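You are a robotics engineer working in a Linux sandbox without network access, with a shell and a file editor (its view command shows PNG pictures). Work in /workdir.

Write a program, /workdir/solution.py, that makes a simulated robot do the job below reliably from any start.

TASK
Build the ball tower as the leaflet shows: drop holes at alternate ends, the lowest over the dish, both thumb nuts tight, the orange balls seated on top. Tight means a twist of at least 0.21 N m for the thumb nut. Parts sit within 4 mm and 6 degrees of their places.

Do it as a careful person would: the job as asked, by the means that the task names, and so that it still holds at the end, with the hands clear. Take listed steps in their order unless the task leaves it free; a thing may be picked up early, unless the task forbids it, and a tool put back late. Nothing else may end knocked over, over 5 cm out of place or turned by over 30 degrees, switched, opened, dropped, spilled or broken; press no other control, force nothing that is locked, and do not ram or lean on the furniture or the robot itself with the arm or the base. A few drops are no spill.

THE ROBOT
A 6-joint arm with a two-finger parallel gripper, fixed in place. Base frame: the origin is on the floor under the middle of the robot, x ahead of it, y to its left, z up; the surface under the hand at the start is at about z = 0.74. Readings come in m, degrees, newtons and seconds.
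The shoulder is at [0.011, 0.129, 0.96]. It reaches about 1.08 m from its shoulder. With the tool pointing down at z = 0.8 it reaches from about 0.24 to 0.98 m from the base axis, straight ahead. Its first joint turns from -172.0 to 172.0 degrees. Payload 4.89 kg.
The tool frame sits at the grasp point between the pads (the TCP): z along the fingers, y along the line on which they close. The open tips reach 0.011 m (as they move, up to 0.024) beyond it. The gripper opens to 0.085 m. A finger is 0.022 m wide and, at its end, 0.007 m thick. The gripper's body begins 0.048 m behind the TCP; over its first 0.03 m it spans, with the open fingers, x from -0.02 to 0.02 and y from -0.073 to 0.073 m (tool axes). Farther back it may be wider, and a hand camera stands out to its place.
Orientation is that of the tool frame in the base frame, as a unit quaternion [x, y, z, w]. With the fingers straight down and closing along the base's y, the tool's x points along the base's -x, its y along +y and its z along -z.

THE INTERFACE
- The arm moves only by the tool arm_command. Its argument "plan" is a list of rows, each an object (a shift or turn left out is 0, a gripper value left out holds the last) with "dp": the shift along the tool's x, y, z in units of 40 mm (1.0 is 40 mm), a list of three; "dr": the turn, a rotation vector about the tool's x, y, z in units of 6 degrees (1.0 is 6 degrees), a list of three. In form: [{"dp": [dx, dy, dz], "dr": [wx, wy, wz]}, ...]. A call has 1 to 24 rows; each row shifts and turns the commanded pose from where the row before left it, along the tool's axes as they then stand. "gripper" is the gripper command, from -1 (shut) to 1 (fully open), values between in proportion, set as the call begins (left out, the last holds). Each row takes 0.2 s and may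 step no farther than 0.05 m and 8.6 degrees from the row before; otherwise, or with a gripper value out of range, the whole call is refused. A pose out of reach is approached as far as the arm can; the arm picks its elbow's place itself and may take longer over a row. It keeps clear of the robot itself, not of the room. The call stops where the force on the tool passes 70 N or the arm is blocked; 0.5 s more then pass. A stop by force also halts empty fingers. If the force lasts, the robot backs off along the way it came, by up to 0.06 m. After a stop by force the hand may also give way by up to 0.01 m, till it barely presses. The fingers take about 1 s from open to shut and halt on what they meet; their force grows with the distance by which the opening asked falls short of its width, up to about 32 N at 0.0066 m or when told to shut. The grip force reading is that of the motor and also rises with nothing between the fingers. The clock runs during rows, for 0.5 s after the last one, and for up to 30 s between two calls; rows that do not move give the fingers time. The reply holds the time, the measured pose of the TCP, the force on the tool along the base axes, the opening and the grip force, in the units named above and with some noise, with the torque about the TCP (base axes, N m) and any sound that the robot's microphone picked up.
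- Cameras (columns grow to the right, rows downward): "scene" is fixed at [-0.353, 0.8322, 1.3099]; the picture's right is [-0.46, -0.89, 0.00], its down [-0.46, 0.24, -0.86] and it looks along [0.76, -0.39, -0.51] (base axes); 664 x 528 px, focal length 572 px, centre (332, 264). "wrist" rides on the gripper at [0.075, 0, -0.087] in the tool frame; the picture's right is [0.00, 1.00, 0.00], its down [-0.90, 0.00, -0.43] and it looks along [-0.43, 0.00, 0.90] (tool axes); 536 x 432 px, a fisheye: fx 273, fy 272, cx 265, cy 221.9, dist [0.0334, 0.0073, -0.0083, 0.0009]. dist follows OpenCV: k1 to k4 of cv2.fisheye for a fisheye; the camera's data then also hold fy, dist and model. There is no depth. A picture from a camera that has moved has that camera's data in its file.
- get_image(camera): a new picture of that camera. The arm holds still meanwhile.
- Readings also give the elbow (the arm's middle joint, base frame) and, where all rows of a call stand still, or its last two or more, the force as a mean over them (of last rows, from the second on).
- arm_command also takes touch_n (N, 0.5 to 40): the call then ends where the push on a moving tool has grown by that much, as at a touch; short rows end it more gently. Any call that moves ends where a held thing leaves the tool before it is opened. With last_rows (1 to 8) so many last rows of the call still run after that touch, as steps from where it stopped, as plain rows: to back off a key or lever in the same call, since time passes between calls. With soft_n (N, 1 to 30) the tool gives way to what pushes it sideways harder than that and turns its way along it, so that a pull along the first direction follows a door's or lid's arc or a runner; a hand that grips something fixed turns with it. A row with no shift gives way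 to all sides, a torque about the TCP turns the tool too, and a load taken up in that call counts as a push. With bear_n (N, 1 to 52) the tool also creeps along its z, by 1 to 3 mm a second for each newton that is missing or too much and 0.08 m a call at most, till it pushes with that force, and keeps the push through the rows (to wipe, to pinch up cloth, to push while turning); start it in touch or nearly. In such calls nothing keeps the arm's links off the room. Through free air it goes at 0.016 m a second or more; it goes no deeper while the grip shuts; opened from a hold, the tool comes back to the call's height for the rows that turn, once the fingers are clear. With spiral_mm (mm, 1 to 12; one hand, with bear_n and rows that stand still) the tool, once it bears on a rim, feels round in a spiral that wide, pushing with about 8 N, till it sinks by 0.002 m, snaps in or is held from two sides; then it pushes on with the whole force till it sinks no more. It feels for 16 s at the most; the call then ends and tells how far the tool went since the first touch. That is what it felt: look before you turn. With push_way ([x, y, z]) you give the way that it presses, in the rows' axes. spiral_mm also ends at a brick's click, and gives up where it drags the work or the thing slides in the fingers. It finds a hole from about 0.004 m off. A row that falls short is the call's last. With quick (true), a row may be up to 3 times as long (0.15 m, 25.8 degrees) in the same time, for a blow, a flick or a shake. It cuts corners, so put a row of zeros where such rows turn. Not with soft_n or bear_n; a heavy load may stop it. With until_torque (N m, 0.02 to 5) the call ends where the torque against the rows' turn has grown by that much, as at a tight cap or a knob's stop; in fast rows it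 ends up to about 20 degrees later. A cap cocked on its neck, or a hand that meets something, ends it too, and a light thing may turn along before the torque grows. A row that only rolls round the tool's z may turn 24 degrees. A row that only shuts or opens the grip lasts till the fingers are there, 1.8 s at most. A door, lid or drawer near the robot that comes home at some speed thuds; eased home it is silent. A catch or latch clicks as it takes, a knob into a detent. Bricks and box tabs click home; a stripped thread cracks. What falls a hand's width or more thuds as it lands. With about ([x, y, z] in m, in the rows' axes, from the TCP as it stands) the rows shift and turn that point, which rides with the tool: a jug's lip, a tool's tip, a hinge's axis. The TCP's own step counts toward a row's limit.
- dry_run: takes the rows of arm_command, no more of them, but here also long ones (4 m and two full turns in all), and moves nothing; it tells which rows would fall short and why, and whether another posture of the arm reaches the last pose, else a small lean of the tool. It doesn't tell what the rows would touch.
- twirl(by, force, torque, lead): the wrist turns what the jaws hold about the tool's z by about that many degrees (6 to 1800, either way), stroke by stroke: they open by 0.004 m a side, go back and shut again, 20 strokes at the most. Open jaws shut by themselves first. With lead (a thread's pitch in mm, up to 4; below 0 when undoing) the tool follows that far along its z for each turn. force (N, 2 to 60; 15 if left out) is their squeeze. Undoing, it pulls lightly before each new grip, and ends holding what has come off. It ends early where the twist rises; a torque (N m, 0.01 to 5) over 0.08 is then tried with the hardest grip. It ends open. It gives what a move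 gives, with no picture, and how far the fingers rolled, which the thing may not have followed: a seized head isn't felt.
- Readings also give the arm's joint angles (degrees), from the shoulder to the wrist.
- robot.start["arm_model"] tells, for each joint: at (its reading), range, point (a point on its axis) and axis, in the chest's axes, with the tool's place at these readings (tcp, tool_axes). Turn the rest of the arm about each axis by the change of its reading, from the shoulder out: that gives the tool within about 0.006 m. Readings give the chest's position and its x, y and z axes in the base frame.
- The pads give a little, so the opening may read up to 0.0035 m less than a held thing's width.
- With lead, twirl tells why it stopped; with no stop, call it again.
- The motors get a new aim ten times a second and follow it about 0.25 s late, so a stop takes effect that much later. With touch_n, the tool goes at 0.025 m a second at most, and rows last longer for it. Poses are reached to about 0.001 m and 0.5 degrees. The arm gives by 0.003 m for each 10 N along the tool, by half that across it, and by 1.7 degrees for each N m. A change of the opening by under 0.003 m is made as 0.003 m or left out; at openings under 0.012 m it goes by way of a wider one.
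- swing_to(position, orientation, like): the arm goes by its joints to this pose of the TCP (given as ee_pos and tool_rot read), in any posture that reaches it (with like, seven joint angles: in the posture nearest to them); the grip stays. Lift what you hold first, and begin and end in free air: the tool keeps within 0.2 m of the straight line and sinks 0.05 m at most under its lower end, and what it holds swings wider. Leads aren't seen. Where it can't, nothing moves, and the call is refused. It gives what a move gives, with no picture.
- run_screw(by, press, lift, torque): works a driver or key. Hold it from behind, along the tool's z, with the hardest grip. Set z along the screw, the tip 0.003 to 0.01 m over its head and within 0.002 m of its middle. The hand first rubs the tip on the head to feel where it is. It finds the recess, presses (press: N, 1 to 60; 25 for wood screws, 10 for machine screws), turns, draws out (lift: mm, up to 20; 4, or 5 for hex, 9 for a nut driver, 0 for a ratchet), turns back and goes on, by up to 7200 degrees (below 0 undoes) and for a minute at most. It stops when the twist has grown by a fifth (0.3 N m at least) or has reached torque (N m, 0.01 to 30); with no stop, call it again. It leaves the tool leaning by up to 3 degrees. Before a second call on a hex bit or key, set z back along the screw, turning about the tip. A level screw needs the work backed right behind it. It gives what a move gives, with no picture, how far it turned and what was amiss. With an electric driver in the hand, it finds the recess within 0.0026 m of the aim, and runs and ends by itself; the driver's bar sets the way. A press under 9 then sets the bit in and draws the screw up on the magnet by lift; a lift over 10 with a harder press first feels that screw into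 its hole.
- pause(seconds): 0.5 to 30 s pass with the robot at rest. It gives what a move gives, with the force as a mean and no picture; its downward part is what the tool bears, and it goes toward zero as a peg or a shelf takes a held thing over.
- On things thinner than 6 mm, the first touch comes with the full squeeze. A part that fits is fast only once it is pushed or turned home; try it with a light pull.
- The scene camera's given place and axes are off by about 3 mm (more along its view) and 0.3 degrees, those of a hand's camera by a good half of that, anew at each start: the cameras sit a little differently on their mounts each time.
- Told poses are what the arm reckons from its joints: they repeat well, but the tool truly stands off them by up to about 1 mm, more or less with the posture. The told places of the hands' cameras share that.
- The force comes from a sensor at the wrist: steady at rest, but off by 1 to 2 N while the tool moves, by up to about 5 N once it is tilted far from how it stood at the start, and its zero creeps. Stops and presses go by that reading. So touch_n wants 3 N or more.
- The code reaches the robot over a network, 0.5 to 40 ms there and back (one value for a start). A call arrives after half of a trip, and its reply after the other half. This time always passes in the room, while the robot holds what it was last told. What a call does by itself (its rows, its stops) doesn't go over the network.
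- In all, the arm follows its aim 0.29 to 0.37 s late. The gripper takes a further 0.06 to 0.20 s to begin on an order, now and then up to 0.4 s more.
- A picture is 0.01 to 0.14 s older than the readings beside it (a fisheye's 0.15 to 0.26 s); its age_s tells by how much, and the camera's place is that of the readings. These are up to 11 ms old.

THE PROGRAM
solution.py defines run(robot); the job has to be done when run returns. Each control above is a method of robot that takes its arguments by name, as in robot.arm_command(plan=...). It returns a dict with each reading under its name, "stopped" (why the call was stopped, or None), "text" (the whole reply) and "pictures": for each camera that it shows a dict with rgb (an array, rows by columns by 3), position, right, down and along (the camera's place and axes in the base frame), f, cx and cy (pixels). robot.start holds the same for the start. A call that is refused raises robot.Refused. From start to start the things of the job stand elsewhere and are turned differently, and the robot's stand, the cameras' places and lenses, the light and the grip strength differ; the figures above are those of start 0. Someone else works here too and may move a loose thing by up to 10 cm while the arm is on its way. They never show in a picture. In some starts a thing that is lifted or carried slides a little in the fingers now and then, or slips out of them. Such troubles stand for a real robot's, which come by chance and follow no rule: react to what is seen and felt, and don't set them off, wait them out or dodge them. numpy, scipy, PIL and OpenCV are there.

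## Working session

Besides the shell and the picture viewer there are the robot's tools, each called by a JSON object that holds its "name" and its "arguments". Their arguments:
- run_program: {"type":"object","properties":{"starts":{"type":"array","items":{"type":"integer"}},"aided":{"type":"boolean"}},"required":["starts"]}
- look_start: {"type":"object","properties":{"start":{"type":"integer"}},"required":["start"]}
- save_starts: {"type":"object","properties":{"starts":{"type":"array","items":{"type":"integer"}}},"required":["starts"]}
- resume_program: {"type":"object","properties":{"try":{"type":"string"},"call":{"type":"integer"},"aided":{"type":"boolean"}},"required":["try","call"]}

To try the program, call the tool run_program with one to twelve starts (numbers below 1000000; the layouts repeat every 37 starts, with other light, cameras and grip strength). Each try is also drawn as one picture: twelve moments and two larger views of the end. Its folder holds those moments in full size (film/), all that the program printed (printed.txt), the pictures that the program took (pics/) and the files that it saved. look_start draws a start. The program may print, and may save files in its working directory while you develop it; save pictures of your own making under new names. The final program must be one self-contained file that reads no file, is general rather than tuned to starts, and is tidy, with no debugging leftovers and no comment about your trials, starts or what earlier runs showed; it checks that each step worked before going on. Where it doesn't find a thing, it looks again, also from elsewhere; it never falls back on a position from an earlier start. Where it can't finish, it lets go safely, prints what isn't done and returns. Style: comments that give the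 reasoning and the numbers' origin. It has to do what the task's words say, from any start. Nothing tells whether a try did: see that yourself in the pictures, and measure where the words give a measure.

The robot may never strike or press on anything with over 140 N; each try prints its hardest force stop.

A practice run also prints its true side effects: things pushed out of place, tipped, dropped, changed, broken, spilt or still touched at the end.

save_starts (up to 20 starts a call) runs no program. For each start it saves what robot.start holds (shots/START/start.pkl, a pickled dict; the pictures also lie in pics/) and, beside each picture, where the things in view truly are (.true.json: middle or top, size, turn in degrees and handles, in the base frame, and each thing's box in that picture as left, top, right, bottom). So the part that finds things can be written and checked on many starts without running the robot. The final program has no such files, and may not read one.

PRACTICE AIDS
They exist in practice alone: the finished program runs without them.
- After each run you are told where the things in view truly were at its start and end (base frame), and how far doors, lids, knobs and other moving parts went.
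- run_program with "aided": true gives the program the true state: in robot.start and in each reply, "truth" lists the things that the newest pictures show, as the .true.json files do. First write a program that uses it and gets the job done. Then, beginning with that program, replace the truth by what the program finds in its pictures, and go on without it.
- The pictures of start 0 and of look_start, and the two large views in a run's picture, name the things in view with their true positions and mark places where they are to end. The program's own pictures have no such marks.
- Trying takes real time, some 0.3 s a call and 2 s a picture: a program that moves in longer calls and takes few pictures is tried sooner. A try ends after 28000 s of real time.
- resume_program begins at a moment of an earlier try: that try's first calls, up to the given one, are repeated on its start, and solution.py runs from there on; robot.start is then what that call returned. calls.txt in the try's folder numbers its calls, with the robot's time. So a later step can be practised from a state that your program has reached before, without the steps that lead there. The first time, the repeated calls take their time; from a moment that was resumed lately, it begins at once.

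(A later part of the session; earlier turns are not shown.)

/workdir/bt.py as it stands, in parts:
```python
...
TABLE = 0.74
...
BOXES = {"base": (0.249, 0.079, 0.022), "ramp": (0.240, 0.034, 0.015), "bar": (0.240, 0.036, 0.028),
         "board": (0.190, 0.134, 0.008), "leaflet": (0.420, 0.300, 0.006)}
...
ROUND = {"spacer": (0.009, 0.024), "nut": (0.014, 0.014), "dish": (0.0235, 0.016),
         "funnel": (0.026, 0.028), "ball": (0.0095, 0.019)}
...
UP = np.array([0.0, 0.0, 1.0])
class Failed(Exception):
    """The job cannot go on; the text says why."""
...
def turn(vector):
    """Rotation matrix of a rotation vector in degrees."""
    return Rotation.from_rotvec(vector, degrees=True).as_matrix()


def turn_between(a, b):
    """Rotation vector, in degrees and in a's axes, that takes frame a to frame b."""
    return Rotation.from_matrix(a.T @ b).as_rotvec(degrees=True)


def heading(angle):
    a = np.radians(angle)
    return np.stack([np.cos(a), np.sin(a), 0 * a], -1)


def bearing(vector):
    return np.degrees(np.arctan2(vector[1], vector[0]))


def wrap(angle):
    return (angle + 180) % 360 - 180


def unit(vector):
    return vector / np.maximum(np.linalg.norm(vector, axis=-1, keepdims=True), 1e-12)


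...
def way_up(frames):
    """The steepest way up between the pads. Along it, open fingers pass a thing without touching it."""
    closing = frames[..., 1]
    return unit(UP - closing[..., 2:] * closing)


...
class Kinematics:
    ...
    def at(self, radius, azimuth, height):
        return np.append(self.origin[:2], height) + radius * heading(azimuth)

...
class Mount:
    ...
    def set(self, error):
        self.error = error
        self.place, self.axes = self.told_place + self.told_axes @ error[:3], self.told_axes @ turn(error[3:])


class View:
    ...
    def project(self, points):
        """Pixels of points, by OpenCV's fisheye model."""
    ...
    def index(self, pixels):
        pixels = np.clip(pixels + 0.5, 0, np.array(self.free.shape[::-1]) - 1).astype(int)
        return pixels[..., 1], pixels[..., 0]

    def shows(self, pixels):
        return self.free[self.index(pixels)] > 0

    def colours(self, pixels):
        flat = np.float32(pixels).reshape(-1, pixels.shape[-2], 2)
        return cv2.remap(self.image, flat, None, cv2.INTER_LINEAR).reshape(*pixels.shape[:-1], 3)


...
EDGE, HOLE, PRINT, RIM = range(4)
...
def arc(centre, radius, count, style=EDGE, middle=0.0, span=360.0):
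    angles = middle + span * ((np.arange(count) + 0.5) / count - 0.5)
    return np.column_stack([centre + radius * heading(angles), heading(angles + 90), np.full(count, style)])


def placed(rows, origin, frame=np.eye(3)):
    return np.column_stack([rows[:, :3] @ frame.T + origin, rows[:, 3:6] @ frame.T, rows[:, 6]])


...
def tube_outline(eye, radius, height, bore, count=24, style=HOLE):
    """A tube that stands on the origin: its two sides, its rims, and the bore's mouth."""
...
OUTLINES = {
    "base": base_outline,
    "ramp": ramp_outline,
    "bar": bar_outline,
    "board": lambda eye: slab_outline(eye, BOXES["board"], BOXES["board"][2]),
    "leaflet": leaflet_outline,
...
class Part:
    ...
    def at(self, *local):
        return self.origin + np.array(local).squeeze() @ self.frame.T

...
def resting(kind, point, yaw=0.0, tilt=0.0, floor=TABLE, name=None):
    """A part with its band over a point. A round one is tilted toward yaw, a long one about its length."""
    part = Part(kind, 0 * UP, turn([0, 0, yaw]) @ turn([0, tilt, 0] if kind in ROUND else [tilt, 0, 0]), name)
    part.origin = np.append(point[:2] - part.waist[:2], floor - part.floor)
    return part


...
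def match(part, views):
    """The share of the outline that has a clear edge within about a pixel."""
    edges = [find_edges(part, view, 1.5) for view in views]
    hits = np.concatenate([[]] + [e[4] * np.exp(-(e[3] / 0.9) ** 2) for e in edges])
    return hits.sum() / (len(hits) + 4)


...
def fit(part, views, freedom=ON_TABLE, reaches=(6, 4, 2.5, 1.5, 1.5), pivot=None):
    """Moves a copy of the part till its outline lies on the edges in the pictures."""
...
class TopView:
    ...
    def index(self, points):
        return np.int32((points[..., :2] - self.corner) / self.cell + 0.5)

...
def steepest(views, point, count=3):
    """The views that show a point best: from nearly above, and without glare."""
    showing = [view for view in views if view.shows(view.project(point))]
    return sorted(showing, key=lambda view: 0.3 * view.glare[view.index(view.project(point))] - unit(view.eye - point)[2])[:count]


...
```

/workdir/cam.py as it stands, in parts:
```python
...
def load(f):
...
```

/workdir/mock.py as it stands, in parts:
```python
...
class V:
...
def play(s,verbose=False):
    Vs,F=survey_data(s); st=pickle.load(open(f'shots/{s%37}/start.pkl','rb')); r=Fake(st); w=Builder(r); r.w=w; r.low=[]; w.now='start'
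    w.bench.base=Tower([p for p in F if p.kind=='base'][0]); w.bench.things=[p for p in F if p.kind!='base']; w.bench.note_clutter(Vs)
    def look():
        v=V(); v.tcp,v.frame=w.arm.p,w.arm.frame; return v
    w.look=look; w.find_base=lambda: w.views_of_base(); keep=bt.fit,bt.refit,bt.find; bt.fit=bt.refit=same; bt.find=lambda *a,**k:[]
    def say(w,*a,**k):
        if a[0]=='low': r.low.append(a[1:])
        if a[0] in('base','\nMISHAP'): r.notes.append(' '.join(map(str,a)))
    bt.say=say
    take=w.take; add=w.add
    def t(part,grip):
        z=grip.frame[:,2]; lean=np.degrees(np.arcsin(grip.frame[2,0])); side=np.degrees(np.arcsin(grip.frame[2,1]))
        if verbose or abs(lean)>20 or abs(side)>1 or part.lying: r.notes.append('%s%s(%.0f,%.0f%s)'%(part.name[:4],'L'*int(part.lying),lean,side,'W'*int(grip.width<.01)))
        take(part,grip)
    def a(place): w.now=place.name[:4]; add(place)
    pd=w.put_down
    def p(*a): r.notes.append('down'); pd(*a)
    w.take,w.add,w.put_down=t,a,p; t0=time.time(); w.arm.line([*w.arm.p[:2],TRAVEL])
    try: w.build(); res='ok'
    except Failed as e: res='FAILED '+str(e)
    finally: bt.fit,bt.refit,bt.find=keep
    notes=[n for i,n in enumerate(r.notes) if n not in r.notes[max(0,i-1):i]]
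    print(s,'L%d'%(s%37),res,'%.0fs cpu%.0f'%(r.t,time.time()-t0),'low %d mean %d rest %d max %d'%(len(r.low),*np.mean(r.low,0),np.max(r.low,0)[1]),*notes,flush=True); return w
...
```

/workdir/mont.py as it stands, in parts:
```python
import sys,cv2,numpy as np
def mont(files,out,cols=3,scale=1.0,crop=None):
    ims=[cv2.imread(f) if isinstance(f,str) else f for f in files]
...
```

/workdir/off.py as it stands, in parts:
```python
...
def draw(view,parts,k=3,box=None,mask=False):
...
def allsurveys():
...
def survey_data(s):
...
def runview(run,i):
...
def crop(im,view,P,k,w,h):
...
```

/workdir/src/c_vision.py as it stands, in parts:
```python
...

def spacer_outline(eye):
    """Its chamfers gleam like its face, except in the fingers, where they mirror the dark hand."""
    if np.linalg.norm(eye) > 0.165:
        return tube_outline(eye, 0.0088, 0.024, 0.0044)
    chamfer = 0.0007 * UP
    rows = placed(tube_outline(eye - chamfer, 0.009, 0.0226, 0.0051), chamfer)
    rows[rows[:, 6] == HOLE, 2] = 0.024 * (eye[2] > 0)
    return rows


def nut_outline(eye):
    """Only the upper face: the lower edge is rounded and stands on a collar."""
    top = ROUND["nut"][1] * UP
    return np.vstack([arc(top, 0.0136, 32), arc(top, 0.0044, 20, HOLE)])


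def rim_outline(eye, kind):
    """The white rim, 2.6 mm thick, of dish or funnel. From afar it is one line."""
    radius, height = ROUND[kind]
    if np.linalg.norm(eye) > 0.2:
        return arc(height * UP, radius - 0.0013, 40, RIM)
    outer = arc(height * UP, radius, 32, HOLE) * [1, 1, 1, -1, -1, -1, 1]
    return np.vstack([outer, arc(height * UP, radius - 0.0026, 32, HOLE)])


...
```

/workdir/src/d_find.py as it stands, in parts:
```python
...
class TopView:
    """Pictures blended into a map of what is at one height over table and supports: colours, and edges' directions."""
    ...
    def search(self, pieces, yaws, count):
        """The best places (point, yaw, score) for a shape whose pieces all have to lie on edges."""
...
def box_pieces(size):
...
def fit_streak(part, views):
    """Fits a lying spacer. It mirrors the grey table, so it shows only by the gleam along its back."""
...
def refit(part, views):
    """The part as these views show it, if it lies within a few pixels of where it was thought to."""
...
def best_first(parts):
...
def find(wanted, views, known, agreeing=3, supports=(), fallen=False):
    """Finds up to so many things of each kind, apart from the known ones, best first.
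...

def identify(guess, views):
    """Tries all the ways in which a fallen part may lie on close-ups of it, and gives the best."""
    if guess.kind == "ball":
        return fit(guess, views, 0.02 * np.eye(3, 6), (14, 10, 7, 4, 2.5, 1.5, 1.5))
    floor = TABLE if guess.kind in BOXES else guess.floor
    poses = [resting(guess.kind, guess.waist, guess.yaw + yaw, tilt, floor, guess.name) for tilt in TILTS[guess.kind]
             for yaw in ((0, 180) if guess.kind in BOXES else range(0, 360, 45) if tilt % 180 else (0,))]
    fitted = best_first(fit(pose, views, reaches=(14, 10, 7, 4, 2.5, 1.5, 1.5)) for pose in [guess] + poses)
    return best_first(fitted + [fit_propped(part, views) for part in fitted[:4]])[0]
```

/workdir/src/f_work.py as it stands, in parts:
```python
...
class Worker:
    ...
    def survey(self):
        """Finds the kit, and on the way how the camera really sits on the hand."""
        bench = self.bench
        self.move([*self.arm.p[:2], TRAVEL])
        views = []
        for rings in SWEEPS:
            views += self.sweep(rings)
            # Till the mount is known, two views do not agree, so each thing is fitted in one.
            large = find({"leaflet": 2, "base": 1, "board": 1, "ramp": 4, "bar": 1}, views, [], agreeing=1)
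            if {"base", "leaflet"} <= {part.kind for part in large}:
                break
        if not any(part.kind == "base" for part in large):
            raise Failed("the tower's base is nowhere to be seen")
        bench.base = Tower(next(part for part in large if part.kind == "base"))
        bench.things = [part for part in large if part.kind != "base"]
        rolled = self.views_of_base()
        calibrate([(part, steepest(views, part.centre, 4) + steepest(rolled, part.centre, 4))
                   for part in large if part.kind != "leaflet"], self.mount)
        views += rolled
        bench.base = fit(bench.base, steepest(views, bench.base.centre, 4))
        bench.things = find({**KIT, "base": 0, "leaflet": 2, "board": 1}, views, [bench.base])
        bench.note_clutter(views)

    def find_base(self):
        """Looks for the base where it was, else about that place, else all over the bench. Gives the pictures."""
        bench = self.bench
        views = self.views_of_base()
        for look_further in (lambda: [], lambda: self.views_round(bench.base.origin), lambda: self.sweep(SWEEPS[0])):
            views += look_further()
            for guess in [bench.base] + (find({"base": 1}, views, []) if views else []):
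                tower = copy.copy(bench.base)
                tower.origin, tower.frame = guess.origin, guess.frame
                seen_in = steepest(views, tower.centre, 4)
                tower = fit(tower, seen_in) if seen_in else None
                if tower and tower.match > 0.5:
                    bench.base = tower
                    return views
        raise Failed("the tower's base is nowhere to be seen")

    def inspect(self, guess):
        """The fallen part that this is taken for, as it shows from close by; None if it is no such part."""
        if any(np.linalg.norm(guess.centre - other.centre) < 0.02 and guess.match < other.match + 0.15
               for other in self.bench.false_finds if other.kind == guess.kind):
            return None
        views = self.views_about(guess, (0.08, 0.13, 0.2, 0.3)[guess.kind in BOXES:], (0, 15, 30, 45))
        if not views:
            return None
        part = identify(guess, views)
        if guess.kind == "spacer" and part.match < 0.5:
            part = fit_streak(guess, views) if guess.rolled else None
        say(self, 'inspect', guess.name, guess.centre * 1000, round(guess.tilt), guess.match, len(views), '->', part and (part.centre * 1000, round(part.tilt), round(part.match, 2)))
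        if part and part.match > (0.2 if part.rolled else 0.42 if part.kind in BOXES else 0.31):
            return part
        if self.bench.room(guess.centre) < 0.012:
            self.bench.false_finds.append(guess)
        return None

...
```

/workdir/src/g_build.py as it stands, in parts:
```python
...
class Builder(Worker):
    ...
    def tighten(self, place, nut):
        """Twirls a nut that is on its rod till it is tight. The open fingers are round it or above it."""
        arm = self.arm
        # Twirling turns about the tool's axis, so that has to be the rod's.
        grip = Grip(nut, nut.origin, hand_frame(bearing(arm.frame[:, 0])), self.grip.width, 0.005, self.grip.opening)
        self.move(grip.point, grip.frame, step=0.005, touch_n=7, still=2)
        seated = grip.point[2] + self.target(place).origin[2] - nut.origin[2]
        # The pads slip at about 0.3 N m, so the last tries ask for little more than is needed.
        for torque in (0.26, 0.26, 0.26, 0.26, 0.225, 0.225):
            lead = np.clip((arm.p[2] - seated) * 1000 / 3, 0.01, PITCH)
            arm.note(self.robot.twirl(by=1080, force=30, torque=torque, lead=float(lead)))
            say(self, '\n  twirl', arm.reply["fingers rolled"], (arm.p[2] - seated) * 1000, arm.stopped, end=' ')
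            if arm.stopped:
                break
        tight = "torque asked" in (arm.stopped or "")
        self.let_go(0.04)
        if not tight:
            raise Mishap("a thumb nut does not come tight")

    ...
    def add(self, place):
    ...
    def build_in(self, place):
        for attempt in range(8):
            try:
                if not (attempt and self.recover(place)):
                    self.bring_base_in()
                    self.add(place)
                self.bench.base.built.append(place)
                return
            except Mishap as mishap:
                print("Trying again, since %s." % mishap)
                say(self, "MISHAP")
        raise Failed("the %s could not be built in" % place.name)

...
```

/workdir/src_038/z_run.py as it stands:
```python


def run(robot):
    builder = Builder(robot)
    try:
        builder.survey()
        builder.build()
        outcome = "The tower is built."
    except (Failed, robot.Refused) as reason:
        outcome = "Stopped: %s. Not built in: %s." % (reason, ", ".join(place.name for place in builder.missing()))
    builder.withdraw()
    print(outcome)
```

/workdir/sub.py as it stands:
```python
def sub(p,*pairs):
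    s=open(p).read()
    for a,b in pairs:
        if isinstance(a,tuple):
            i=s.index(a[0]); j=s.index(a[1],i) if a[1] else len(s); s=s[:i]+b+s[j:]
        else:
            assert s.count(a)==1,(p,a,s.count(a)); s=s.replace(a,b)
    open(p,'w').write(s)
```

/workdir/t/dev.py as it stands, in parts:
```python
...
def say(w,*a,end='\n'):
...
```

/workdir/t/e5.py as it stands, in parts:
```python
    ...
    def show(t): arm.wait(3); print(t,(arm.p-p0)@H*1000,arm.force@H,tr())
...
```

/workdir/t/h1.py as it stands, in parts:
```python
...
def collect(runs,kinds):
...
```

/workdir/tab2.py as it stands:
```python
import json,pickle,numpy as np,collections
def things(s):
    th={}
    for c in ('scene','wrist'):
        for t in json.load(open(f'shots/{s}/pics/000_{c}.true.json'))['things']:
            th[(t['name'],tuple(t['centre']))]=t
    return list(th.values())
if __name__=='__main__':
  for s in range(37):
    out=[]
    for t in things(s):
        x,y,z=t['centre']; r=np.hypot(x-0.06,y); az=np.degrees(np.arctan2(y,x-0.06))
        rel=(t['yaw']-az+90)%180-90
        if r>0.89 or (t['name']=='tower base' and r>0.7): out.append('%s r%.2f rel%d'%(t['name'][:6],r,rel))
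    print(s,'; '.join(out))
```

```bash
cd /workdir; cat > /tmp/a.py <<'P'
import sys; sys.path.insert(0,'/workdir'); sys.path.insert(0,'/workdir/t')
from h1 import *
ims=[]; V=[runview('050_start13',i) for i in (33,34,35,36)]; g=resting('spacer',np.array([.47973,-.18688,0])); p=fit(g,V); print(p.match,[round(match(p,[v]),2) for v in V],[np.linalg.norm(v.eye-p.origin).round(3) for v in V])
for v in V: ims.append(crop(draw(v,[p],6),v,p.centre,6,300,340))
E=collect(['050_start%d'%s for s in (13,52,54,55,56,57,58)],['nut'])
for run,ep in E[::2][:10]:
    v=runview(run,ep[0]); im=crop(draw(v,[v.held],4),v,v.held.centre,4,300,340); ims.append(im)
mont(ims,'v/a.png',5)
P
python3 /tmp/a.py
```

```text
0.4893071083600421 [np.float64(0.41), np.float64(0.53), np.float64(0.47), np.float64(0.44)] [np.float64(0.184), np.float64(0.183), np.float64(0.184), np.float64(0.183)]
```

View /workdir/v/a.png

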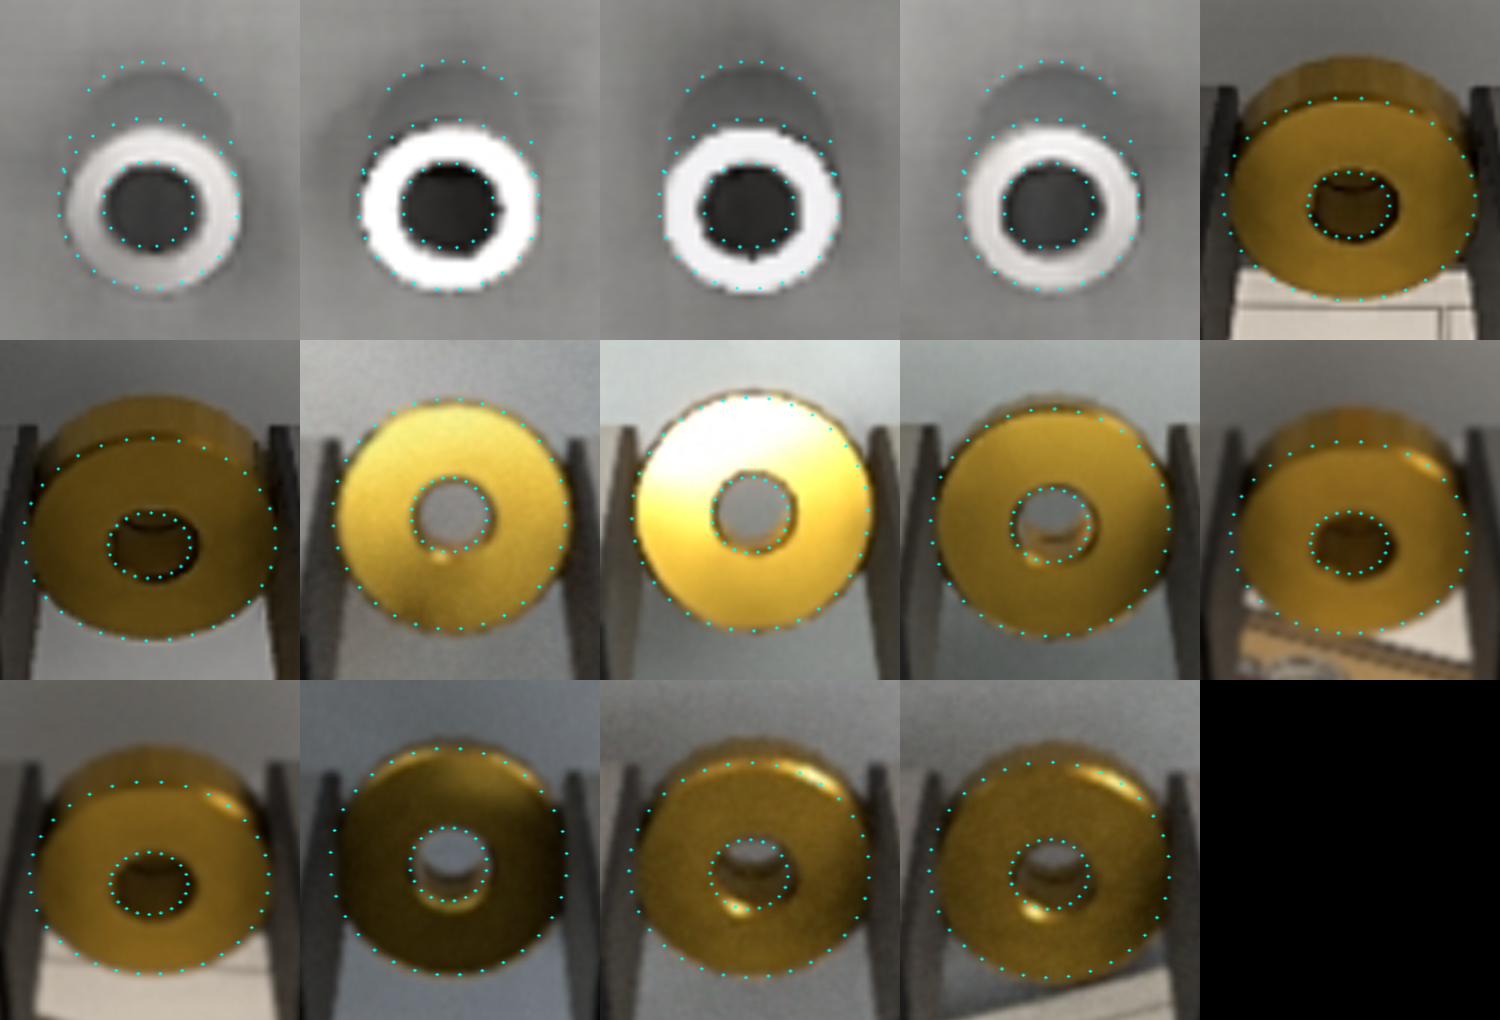

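```bash
cd /workdir; cat > /tmp/a.py <<'P'
import sys; sys.path.insert(0,'/workdir'); sys.path.insert(0,'/workdir/t')
from h1 import *
E=pickle.load(open('/tmp/eps_spacer.pkl','rb')); D=[]
for run,ep in E[::2]:
    v=runview(run,ep[0]-1); h=runview(run,ep[0])
    if h.held.lying: continue
    p=min([p for p in v.things if p.kind=='spacer'],key=lambda p:np.hypot(*(p.centre-v.tcp)[:2]))
    far=[runview(run,i) for i in range(0,13)]; S=steepest(far,p.centre)
    for s in S: s.mount=v.mount
    D.append((p,v,S))
def model(r,c,b,rt):
    def f(eye):
        rows=placed(tube_outline(eye-c*UP,r,.024-2*c,b),c*UP); rows[rows[:,6]==HOLE,2]=.024
        top=(rows[:,6]==EDGE)&(rows[:,2]>.0239-c)
        if rt: rows[top,:2]*=rt/r; rows[top,2]=.024
        return rows
    return f
def hover(*a):
    bt.OUTLINES['spacer']=model(*np.array(a)/1e3); R=[]
    for p,v,S in D:
        q=fit(p,[v]); f=fit(p,S); R.append([q.match,f.match,*((q.centre-p.centre)@v.frame*1000)[:2]])
    R=np.array(R); print(a,'hover',np.percentile(R[:,0],[0,5,50]),'survey',np.percentile(R[:,1],[0,5,50]),np.median(R[:,2:],0),np.std(R[:,2:],0))
for a in [(8.8,0,4.4,0),(9,.7,4.4,8.5),(9,.7,4.7,8.5),(9,.7,4.7,8.3),(9,.7,5,8.3),(9,.7,4.6,8.6),(9,.7,4.4,8.8)]: hover(*a)
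runs=[f.split('/')[-1] for f in sorted(glob.glob('/workdir/runs/0[345][0-9]_start*')) if os.path.exists(f+'/view030.pkl') and f.split('/')[-1][:3]>='037']
N=[]
for run,ep in collect(runs,['nut']):
    v=runview(run,ep[0])
    if not v.held.lying:
        h=runview(run,ep[0]-1); N.append((v,h,min([p for p in h.things if p.kind=='nut'],key=lambda p:np.hypot(*(p.centre-h.tcp)[:2]))))
print(len(N))
def nut(r,b,rl,zl):
    def f(eye):
        top=.014*UP; rows=[arc(top,r/1e3,32),arc(top,b/1e3,20,HOLE)]
        if rl and unit(eye)[2]<.93: rows.append(arc(zl/1e3*UP,rl/1e3,10,EDGE,bearing(eye),110))
        return np.vstack(rows)
    bt.OUTLINES['nut']=f; R=[]
    for v,h,q in N:
        cl,up=v.frame[:,1],way_up(v.frame); ax=np.array([np.cross(cl,up),cl,up])
        p=fit(v.held,[v],block_diag([[.002],[.001],[.0001]]*ax,[[1.],[3.],[.5]]*ax),pivot=v.tcp+.015*v.frame[:,2])
        R.append([p.match,(turn_between(v.held.frame,p.frame)@v.held.frame.T@cl),*((p.centre-v.held.centre)@v.frame*1000)[:2],fit(q,[h]).match])
    R=np.array(R); print(r,b,rl,zl,'match',np.percentile(R[:,0],[5,50]),'swing',np.percentile(R[:,1],[10,50,90]),'xy',np.median(R[:,2:4],0),np.std(R[:,2:4],0),'hover',np.percentile(R[:,4],[5,50]))
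for a in [(13.6,4.4,0,0),(13.6,4.9,0,0),(13.5,4.9,14,6.5),(13.6,4.9,14,6),(13.7,4.9,14,6.5),(13.7,4.7,14,7),(13.6,5.1,14,6.5)]: nut(*a)
P
python3 /tmp/a.py
```

```text
(8.8, 0, 4.4, 0) hover [0.46 0.5  0.61] survey [0.01 0.75 0.85] [0.1  0.46] [0.4  0.37]
(9, 0.7, 4.4, 8.5) hover [0.41 0.47 0.61] survey [0.01 0.71 0.82] [0.03 0.45] [0.4  0.35]
(9, 0.7, 4.7, 8.5) hover [0.38 0.45 0.62] survey [0.01 0.65 0.78] [0.01 0.43] [0.38 0.35]
(9, 0.7, 4.7, 8.3) hover [0.35 0.44 0.61] survey [0.01 0.6  0.74] [-0.05  0.38] [0.38 0.34]
(9, 0.7, 5, 8.3) hover [0.28 0.39 0.56] survey [0.01 0.56 0.69] [-0.11  0.34] [0.39 0.35]
(9, 0.7, 4.6, 8.6) hover [0.42 0.5  0.63] survey [0.01 0.69 0.81] [0.05 0.43] [0.4  0.35]
(9, 0.7, 4.4, 8.8) hover [0.46 0.5  0.61] survey [0.01 0.75 0.85] [0.11 0.44] [0.41 0.36]
56
13.6 4.4 0 0 match [0.31 0.5 ] swing [-1.9   0.04  2.19] xy [-0.06  0.4 ] [0.34 0.28] hover [0.59 0.73]
13.6 4.9 0 0 match [0.38 0.65] swing [-1.53  1.57  2.29] xy [-0.13  0.46] [0.34 0.25] hover [0.52 0.66]
13.5 4.9 14 6.5 match [0.4  0.65] swing [-1.97  0.65  1.57] xy [-0.1   0.47] [0.36 0.22] hover [0.54 0.67]
13.6 4.9 14 6 match [0.37 0.69] swing [-1.26  1.6   2.29] xy [-0.06  0.48] [0.34 0.22] hover [0.54 0.68]
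13.7 4.9 14 6.5 match [0.4  0.64] swing [-1.    1.14  2.92] xy [0.05 0.47] [0.33 0.24] hover [0.53 0.67]
13.7 4.7 14 7 match [0.41 0.6 ] swing [-1.44 -0.15  2.7 ] xy [0.09 0.45] [0.33 0.27] hover [0.54 0.71]
13.6 5.1 14 6.5 match [0.36 0.63] swing [-1.58  1.14  2.41] xy [0.01 0.46] [0.34 0.22] hover [0.49 0.62]
```

```bash
cd /workdir; python3 - <<'P'
from sub import sub
sub('src/c_vision.py',
('''def spacer_outline(eye):
    """Its chamfers gleam like its face, except in the fingers, where they mirror the dark hand."""
    if np.linalg.norm(eye) > 0.165:
''','''def in_fingers(eye):
    """Chamfers gleam like the face beside them, except this close, where they mirror the dark hand."""
    return np.linalg.norm(eye) < 0.165


def spacer_outline(eye):
    if not in_fingers(eye):
'''),
(('def nut_outline(eye):','def rim_outline'),'''def nut_outline(eye):
    """The upper face. The lower edge is rounded and stands on a collar, so it only shows from close by."""
    top = ROUND["nut"][1] * UP
    rows = [arc(top, 0.0136, 32), arc(top, 0.0049 if in_fingers(eye) else 0.0044, 20, HOLE)]
    return np.vstack(rows + [arc(0.0063 * UP, 0.014, 10, EDGE, bearing(eye), 110)] * int(in_fingers(eye) and unit(eye)[2] < 0.93))


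'''))
sub('src/d_find.py',
('''def identify(guess, views):''','''def find_tower(tower, views):
    """The tower wherever these pictures show it, going by its top level. It is taken to have turned by less than 90 degrees."""
    pieces = box_pieces(BOXES["ramp" if tower.stack > tower.height else "base"])
    places = TopView(views, TABLE + tower.stack).search(pieces, np.arange(0, 180, 3), 4)
    moved = [tower.moved(np.array([*(point - tower.origin)[:2], 0, 0, 0, wrap(2 * (yaw - tower.yaw)) / 2])) for point, yaw, _ in places]
    return best_first(refit(guess, steepest(views, guess.centre, 4)) for guess in [tower] + moved)[0]


def identify(guess, views):'''))
sub('src/f_work.py',
(('''            for guess in [bench.base] + (find(''','''        raise Failed("the tower's base is nowhere to be seen")

    def inspect'''),'''            tower = find_tower(bench.base, views) if views else None
            say(self, 'tower', tower and (tower.match, (tower.origin - bench.base.origin) * 1000), end=' ')
            if tower and tower.match > 0.5:
                bench.base = tower
                return views
'''),
('''        if guess.kind == "spacer" and part.match < 0.5:
            part = fit_streak(guess, views) if guess.rolled else None
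''','''        if part.match < 0.5 and (guess.rolled or part.rolled):
            part = fit_streak(guess if guess.rolled else part, views)
'''),
('''        if part and part.match > (0.2 if part.rolled else 0.42 if part.kind in BOXES else 0.31):
''','''        # White things and balls show their outlines the least well.
        if part.match > (0.2 if part.rolled else 0.31 if part.kind in ("dish", "funnel", "ball") else 0.4):
'''))
P
grep -n "def find_base" -A16 src/f_work.py; sed -i 's/keep=bt.fit,bt.refit,bt.find; /keep=bt.fit,bt.refit,bt.find; /' mock.py; ./build.sh t/dev.py t/e9.py; cat > /tmp/a.py <<'P'
import sys,time; sys.path.insert(0,'/workdir')
from off import *
V=[runview('050_start51',i) for i in range(115,134)]; b=V[0].base
for n in (4,7,19):
    t0=time.time(); t=find_tower(b,V[:n]); print(n,t.match,t.origin,t.yaw,time.time()-t0)
# wrong starting guesses on other runs: shifted by 10 cm and turned
rng=np.random.default_rng(0)
for run,i in (('050_start13',26),('050_start13',98),('050_start54',44),('050_start54',83),('050_start55',18),('050_start56',66),('050_start58',93),('050_start57',103),('050_start52',115)):
    V=[runview(run,k) for k in range(i,i+4)]; b=V[0].base; ref=fit(b,V); g=b.moved(np.array([*.1*heading(rng.uniform(0,360)),0,0,rng.uniform(-50,50)])); t=find_tower(g,V)
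    print(run,len(b.built),round(ref.match,2),round(t.match,2),(t.origin-ref.origin)*1000,round(wrap(t.yaw-ref.yaw),2),round(refit(g,V).match,2))
P
python3 /tmp/a.py
```

```text
163:    def find_base(self):
164-        """Looks for the base where it was, else about that place, else all over the bench. Gives the pictures."""
165-        bench = self.bench
166-        views = self.views_of_base()
167-        for look_further in (lambda: [], lambda: self.views_round(bench.base.origin), lambda: self.sweep(SWEEPS[0])):
168-            views += look_further()
169-            tower = find_tower(bench.base, views) if views else None
170-            say(self, 'tower', tower and (tower.match, (tower.origin - bench.base.origin) * 1000), end=' ')
171-            if tower and tower.match > 0.5:
172-                bench.base = tower
173-                return views
174-        raise Failed("the tower's base is nowhere to be seen")
175-
176-    def inspect(self, guess):
177-        """The fallen part that this is taken for, as it shows from close by; None if it is no such part."""
178-        if any(np.linalg.norm(guess.centre - other.centre) < 0.02 and guess.match < other.match + 0.15
179-               for other in self.bench.false_finds if other.kind == guess.kind):
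4 0.3094182257660889 [0.62 0.36 0.74] -108.47828443463239 0.9617259502410889
7 0.34760045992373606 [0.62 0.36 0.74] -107.94820753284534 0.9937851428985596
19 0.3342777291244173 [0.62 0.64 0.74] -45.17424386660122 1.5611343383789062
050_start13 2 0.74 0.73 [-0. -0.  0.] -0.01 0.1
050_start13 13 0.77 0.77 [-0. -0.  0.] -0.0 0.1
050_start54 6 0.78 0.2 [141.74 182.21   0.  ] 97.5 0.07
050_start54 12 0.75 0.47 [31.31 26.66  0.  ] -0.13 0.11
050_start55 0 0.8 0.8 [0.   0.01 0.  ] -0.01 0.04
050_start56 11 0.67 0.44 [-12.01 -22.03   0.  ] -0.21 0.08
050_start58 13 0.75 0.75 [ 0.01  0.01 -0.  ] 0.01 0.06
050_start57 19 0.59 0.38 [ 3.38 20.99  0.  ] -0.06 0.09
050_start52 19 0.57 0.29 [-81.06 -51.31  -0.  ] -0.19 0.05
```

```bash
cd /workdir; cat > /tmp/a.py <<'P'
import sys,time; sys.path.insert(0,'/workdir')
from off import *
ims=[]
for run,i in (('050_start51',115),('050_start54',44),('050_start54',83),('050_start56',66),('050_start57',103),('050_start52',115)):
    V=[runview(run,k) for k in range(i,i+4)]; b=V[0].base
    if '51' in run: b=b.moved(np.array([.117,-.013,0,0,0,-62]))
    T=TopView(V,TABLE+b.stack); c=T.index(b.origin); P=T.search(box_pieces(BOXES['ramp']),np.arange(0,180,3),6)
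    print(run,[(((p-b.origin)@b.frame*1000)[:2].round(),round(wrap(2*(y-b.yaw))/2),round(float(s),2)) for p,y,s in P])
    for im in (np.uint8(T.colour[:,:,::-1]),cv2.cvtColor(np.uint8(np.abs(T.edges)*255),8)):
        ims.append(cv2.resize(cv2.getRectSubPix(np.ascontiguousarray(im),(220,220),(float(c[1]),float(c[0]))),None,fx=1.6,fy=1.6))
mont(ims,'v/a.png',4)
P
python3 /tmp/a.py
```

```text
050_start51 [(array([ 1., -5.]), -1, 0.53), (array([ 36., -13.]), -4, 0.31), (array([-112.,   88.]), 44, 0.28), (array([-168.,   38.]), 44, 0.26), (array([-40., -26.]), 14, 0.25), (array([-73., 114.]), 38, 0.24)]
050_start54 [(array([ 48., 186.]), -1, 0.57), (array([ 75., 322.]), 86, 0.39), (array([-124.,  296.]), 89, 0.38), (array([-226.,  -48.]), -82, 0.37), (array([ 16., 189.]), -4, 0.36), (array([ 78., 361.]), 83, 0.31)]
050_start54 [(array([-41.,  -1.]), -1, 0.39), (array([-174.,  -12.]), -88, 0.31), (array([-156., -110.]), -73, 0.27), (array([-42.,  47.]), -1, 0.26), (array([-269.,  -56.]), 83, 0.26), (array([ -56., -347.]), -88, 0.26)]
050_start56 [(array([27.,  2.]), -1, 0.4), (array([-224.,  -37.]), 83, 0.29), (array([-259.,  -20.]), 59, 0.28), (array([-78., 166.]), 71, 0.28), (array([-42.,  -4.]), 5, 0.26), (array([-301.,  -17.]), 68, 0.26)]
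050_start57 [(array([-47.,  -2.]), -3, 0.33), (array([-98.,   4.]), -3, 0.31), (array([22., -0.]), 0, 0.28), (array([192., -14.]), 54, 0.26), (array([141.,  -4.]), -3, 0.22), (array([34., 34.]), -3, 0.2)]
050_start52 [(array([-98.,   1.]), 0, 0.31), (array([-45.,  -1.]), 0, 0.3), (array([27., -4.]), -3, 0.29), (array([-99.,  66.]), 6, 0.24), (array([-134.,    2.]), -3, 0.23), (array([109.,  -3.]), 0, 0.22)]
```

View /workdir/v/a.png

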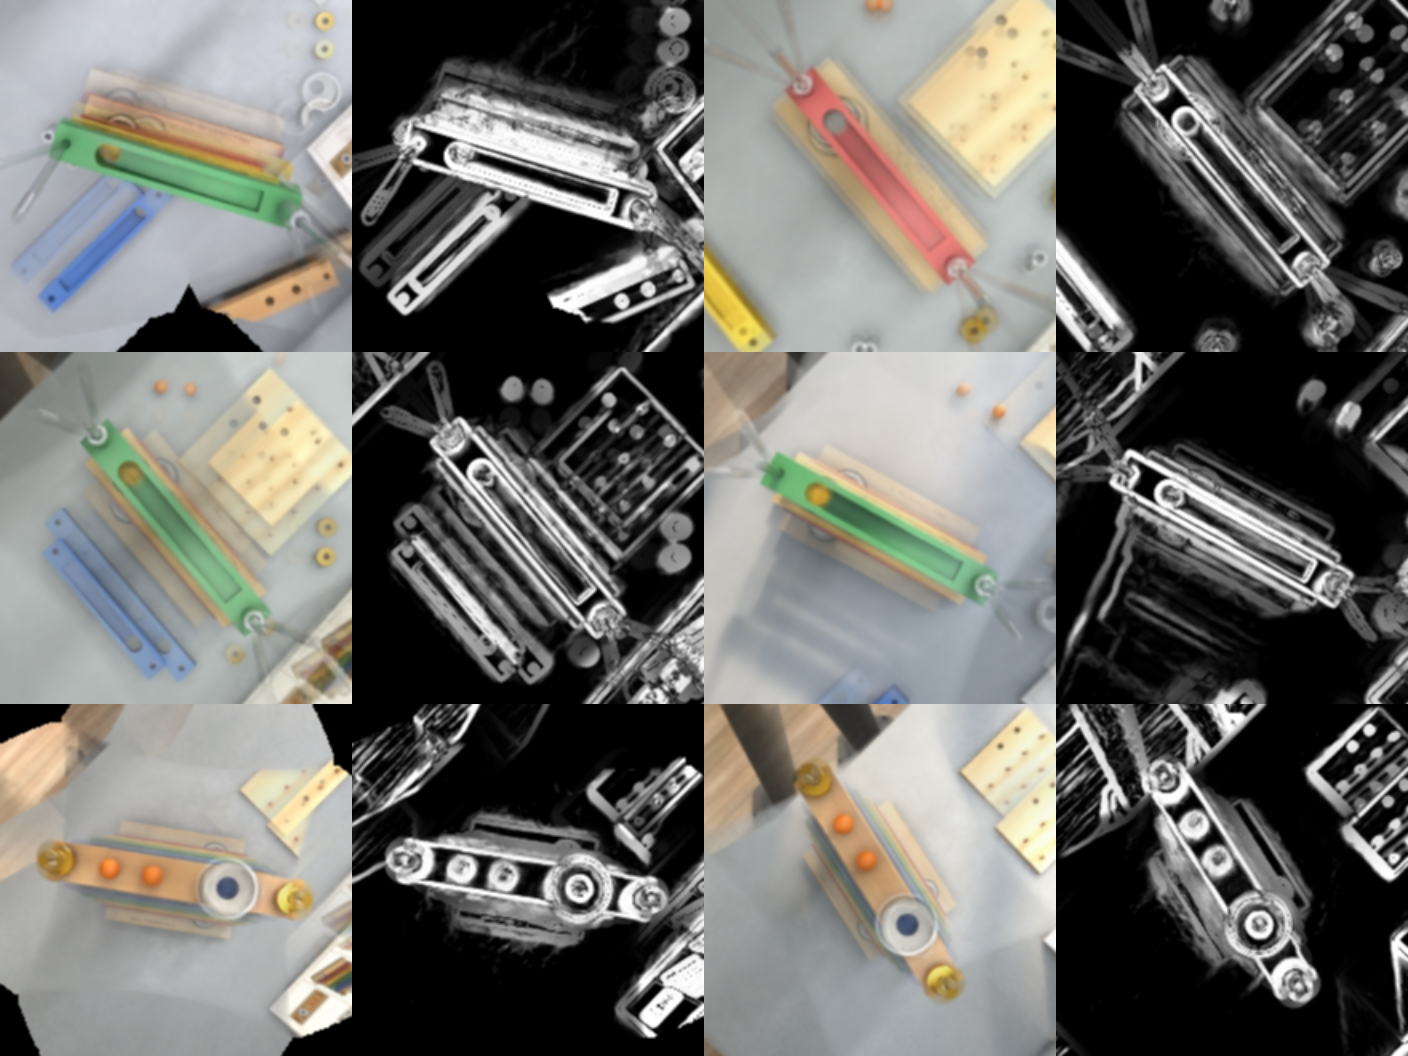

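```bash
cd /workdir; python3 - <<'P'
from sub import sub
sub('src/d_find.py',
(('def find_tower(tower, views):','def identify'),'''def find_tower(tower, views):
    """The tower as these pictures show it: where it was, else wherever the long sides of its top level show."""
    def fitted(guess, reaches=(8, 5, 3, 2, 1.5, 1.5)):
        return fit(guess, steepest(views, guess.centre, 4), reaches=reaches)

    if fitted(tower).match > 0.55:
        return fitted(tower)
    sides = box_pieces(BOXES["ramp" if tower.stack > tower.height else "base"])[:2]
    # Spacers and nuts hide the level's ends, so many places along it are tried.
    rough = [fitted(tower.moved(np.array([*(point - tower.origin + along * heading(yaw) + aside * heading(yaw + 90))[:2],
                                          0, 0, 0, wrap(2 * (yaw - tower.yaw)) / 2])), (8, 4, 2))
             for point, yaw, _ in TopView(views, TABLE + tower.stack).search(sides, np.arange(0, 180, 2), 5)
             for along in np.linspace(-0.05, 0.05, 9) for aside in (0, 0.006, -0.006)]
    return best_first(map(fitted, [tower] + best_first(rough)[:5]))[0]


'''))
P
./build.sh t/dev.py t/e9.py; cat > /tmp/a.py <<'P'
import sys,time; sys.path.insert(0,'/workdir')
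from off import *
V=[runview('050_start51',i) for i in range(115,134)]; b=V[0].base
for n in (4,19):
    t0=time.time(); t=find_tower(b,V[:n]); print(n,t.match,t.origin,t.yaw,time.time()-t0)
rng=np.random.default_rng(0)
for run,i in (('050_start13',26),('050_start13',98),('050_start54',44),('050_start54',83),('050_start55',18),('050_start56',66),('050_start58',93),('050_start57',103),('050_start52',115)):
    V=[runview(run,k) for k in range(i,i+4)]; b=V[0].base; ref=fit(b,V); g=b.moved(np.array([*.1*heading(rng.uniform(0,360)),0,0,rng.uniform(-50,50)])); t0=time.time(); t=find_tower(g,V)
    print(run,len(b.built),round(ref.match,2),round(t.match,2),(t.origin-ref.origin)*1000,round(wrap(t.yaw-ref.yaw),2),round(time.time()-t0))
P
python3 /tmp/a.py
```

```text
4 0.7620218931569466 [0.62 0.36 0.74] -106.57486572131727 9.025707721710205
19 0.7785618265090389 [0.62 0.36 0.74] -106.55331490830942 10.619971752166748
050_start13 2 0.74 0.73 [-0.02 -0.    0.  ] -0.01 3
050_start13 13 0.77 0.77 [-0.  0.  0.] 0.0 9
050_start54 6 0.78 0.78 [-0.01 -0.01  0.  ] -0.0 8
050_start54 12 0.75 0.75 [-0. -0.  0.] 0.0 10
050_start55 0 0.8 0.8 [0. 0. 0.] 0.0 3
050_start56 11 0.67 0.67 [ 0.01 -0.01  0.  ] -0.01 9
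050_start58 13 0.75 0.75 [ 0.01 -0.    0.  ] 0.0 9
050_start57 19 0.59 0.58 [ 0.01 -0.01 -0.  ] -0.01 24
050_start52 19 0.57 0.45 [-4.2  -2.76 -0.  ] -0.08 23
```

```bash
cd /workdir; python3 - <<'P'
from sub import sub
sub('src/g_build.py',("(0.26, 0.26, 0.26, 0.26, 0.225, 0.225)","(0.26, 0.26, 0.26, 0.26, 0.235, 0.22, 0.215)"),
("            except Mishap as mishap:","            except (Mishap, self.robot.Refused) as mishap:"))
sub('src/z_run.py',("""    except (Failed, robot.Refused) as reason:
""","""    except Exception as reason:         # whatever the fault, the hand still has to let go and get clear
"""))
P
./build.sh t/dev.py t/e9.py; cat > /tmp/a.py <<'P'
import sys; sys.path.insert(0,'/workdir')
from off import *
A=allsurveys(); ims=[]; done=set()
for s in sorted(A,key=lambda s:s%37):
    if s%37 in done: continue
    done.add(s%37); V,F=survey_data(s); base=[p for p in F if p.kind=='base'][0]
    L=min([p for p in F if p.kind=='leaflet'],key=lambda p:np.linalg.norm(p.origin-base.origin))
    u,v=np.meshgrid(np.linspace(-.21,.21,630),np.linspace(.3,0,450)); up=turn([60,0,0])[:,1]
    P=L.at((u[...,None]*np.array([1,0,0])+v[...,None]*up+.006*UP).reshape(-1,3)).reshape(*u.shape,3); n=L.frame@turn([60,0,0])[:,2]
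    best=np.zeros(u.shape); im=np.zeros((*u.shape,3))
    for w in V:
        px=w.project(P); d=w.eye-P; q=w.shows(px)*np.maximum(0,unit(d)@n)/np.sum(d**2,-1)*(1-.9*w.glare[w.index(px)]); c=w.colours(px); m=q>best; im[m]=c[m]; best=np.maximum(best,q)
    im=np.uint8(im[:,:,::-1]).copy(); 
    if s==0 or s==54: cv2.imwrite('v/leaf%d.png'%s,cv2.resize(im,None,fx=2,fy=2,interpolation=cv2.INTER_CUBIC))
    im=cv2.resize(im,None,fx=.44,fy=.44,interpolation=cv2.INTER_AREA); cv2.putText(im,str(s%37),(220,18),0,.6,(255,0,255),2); ims.append(im)
mont(ims,'v/a.png',7)
P
python3 /tmp/a.py
```

```text
(no output)
```

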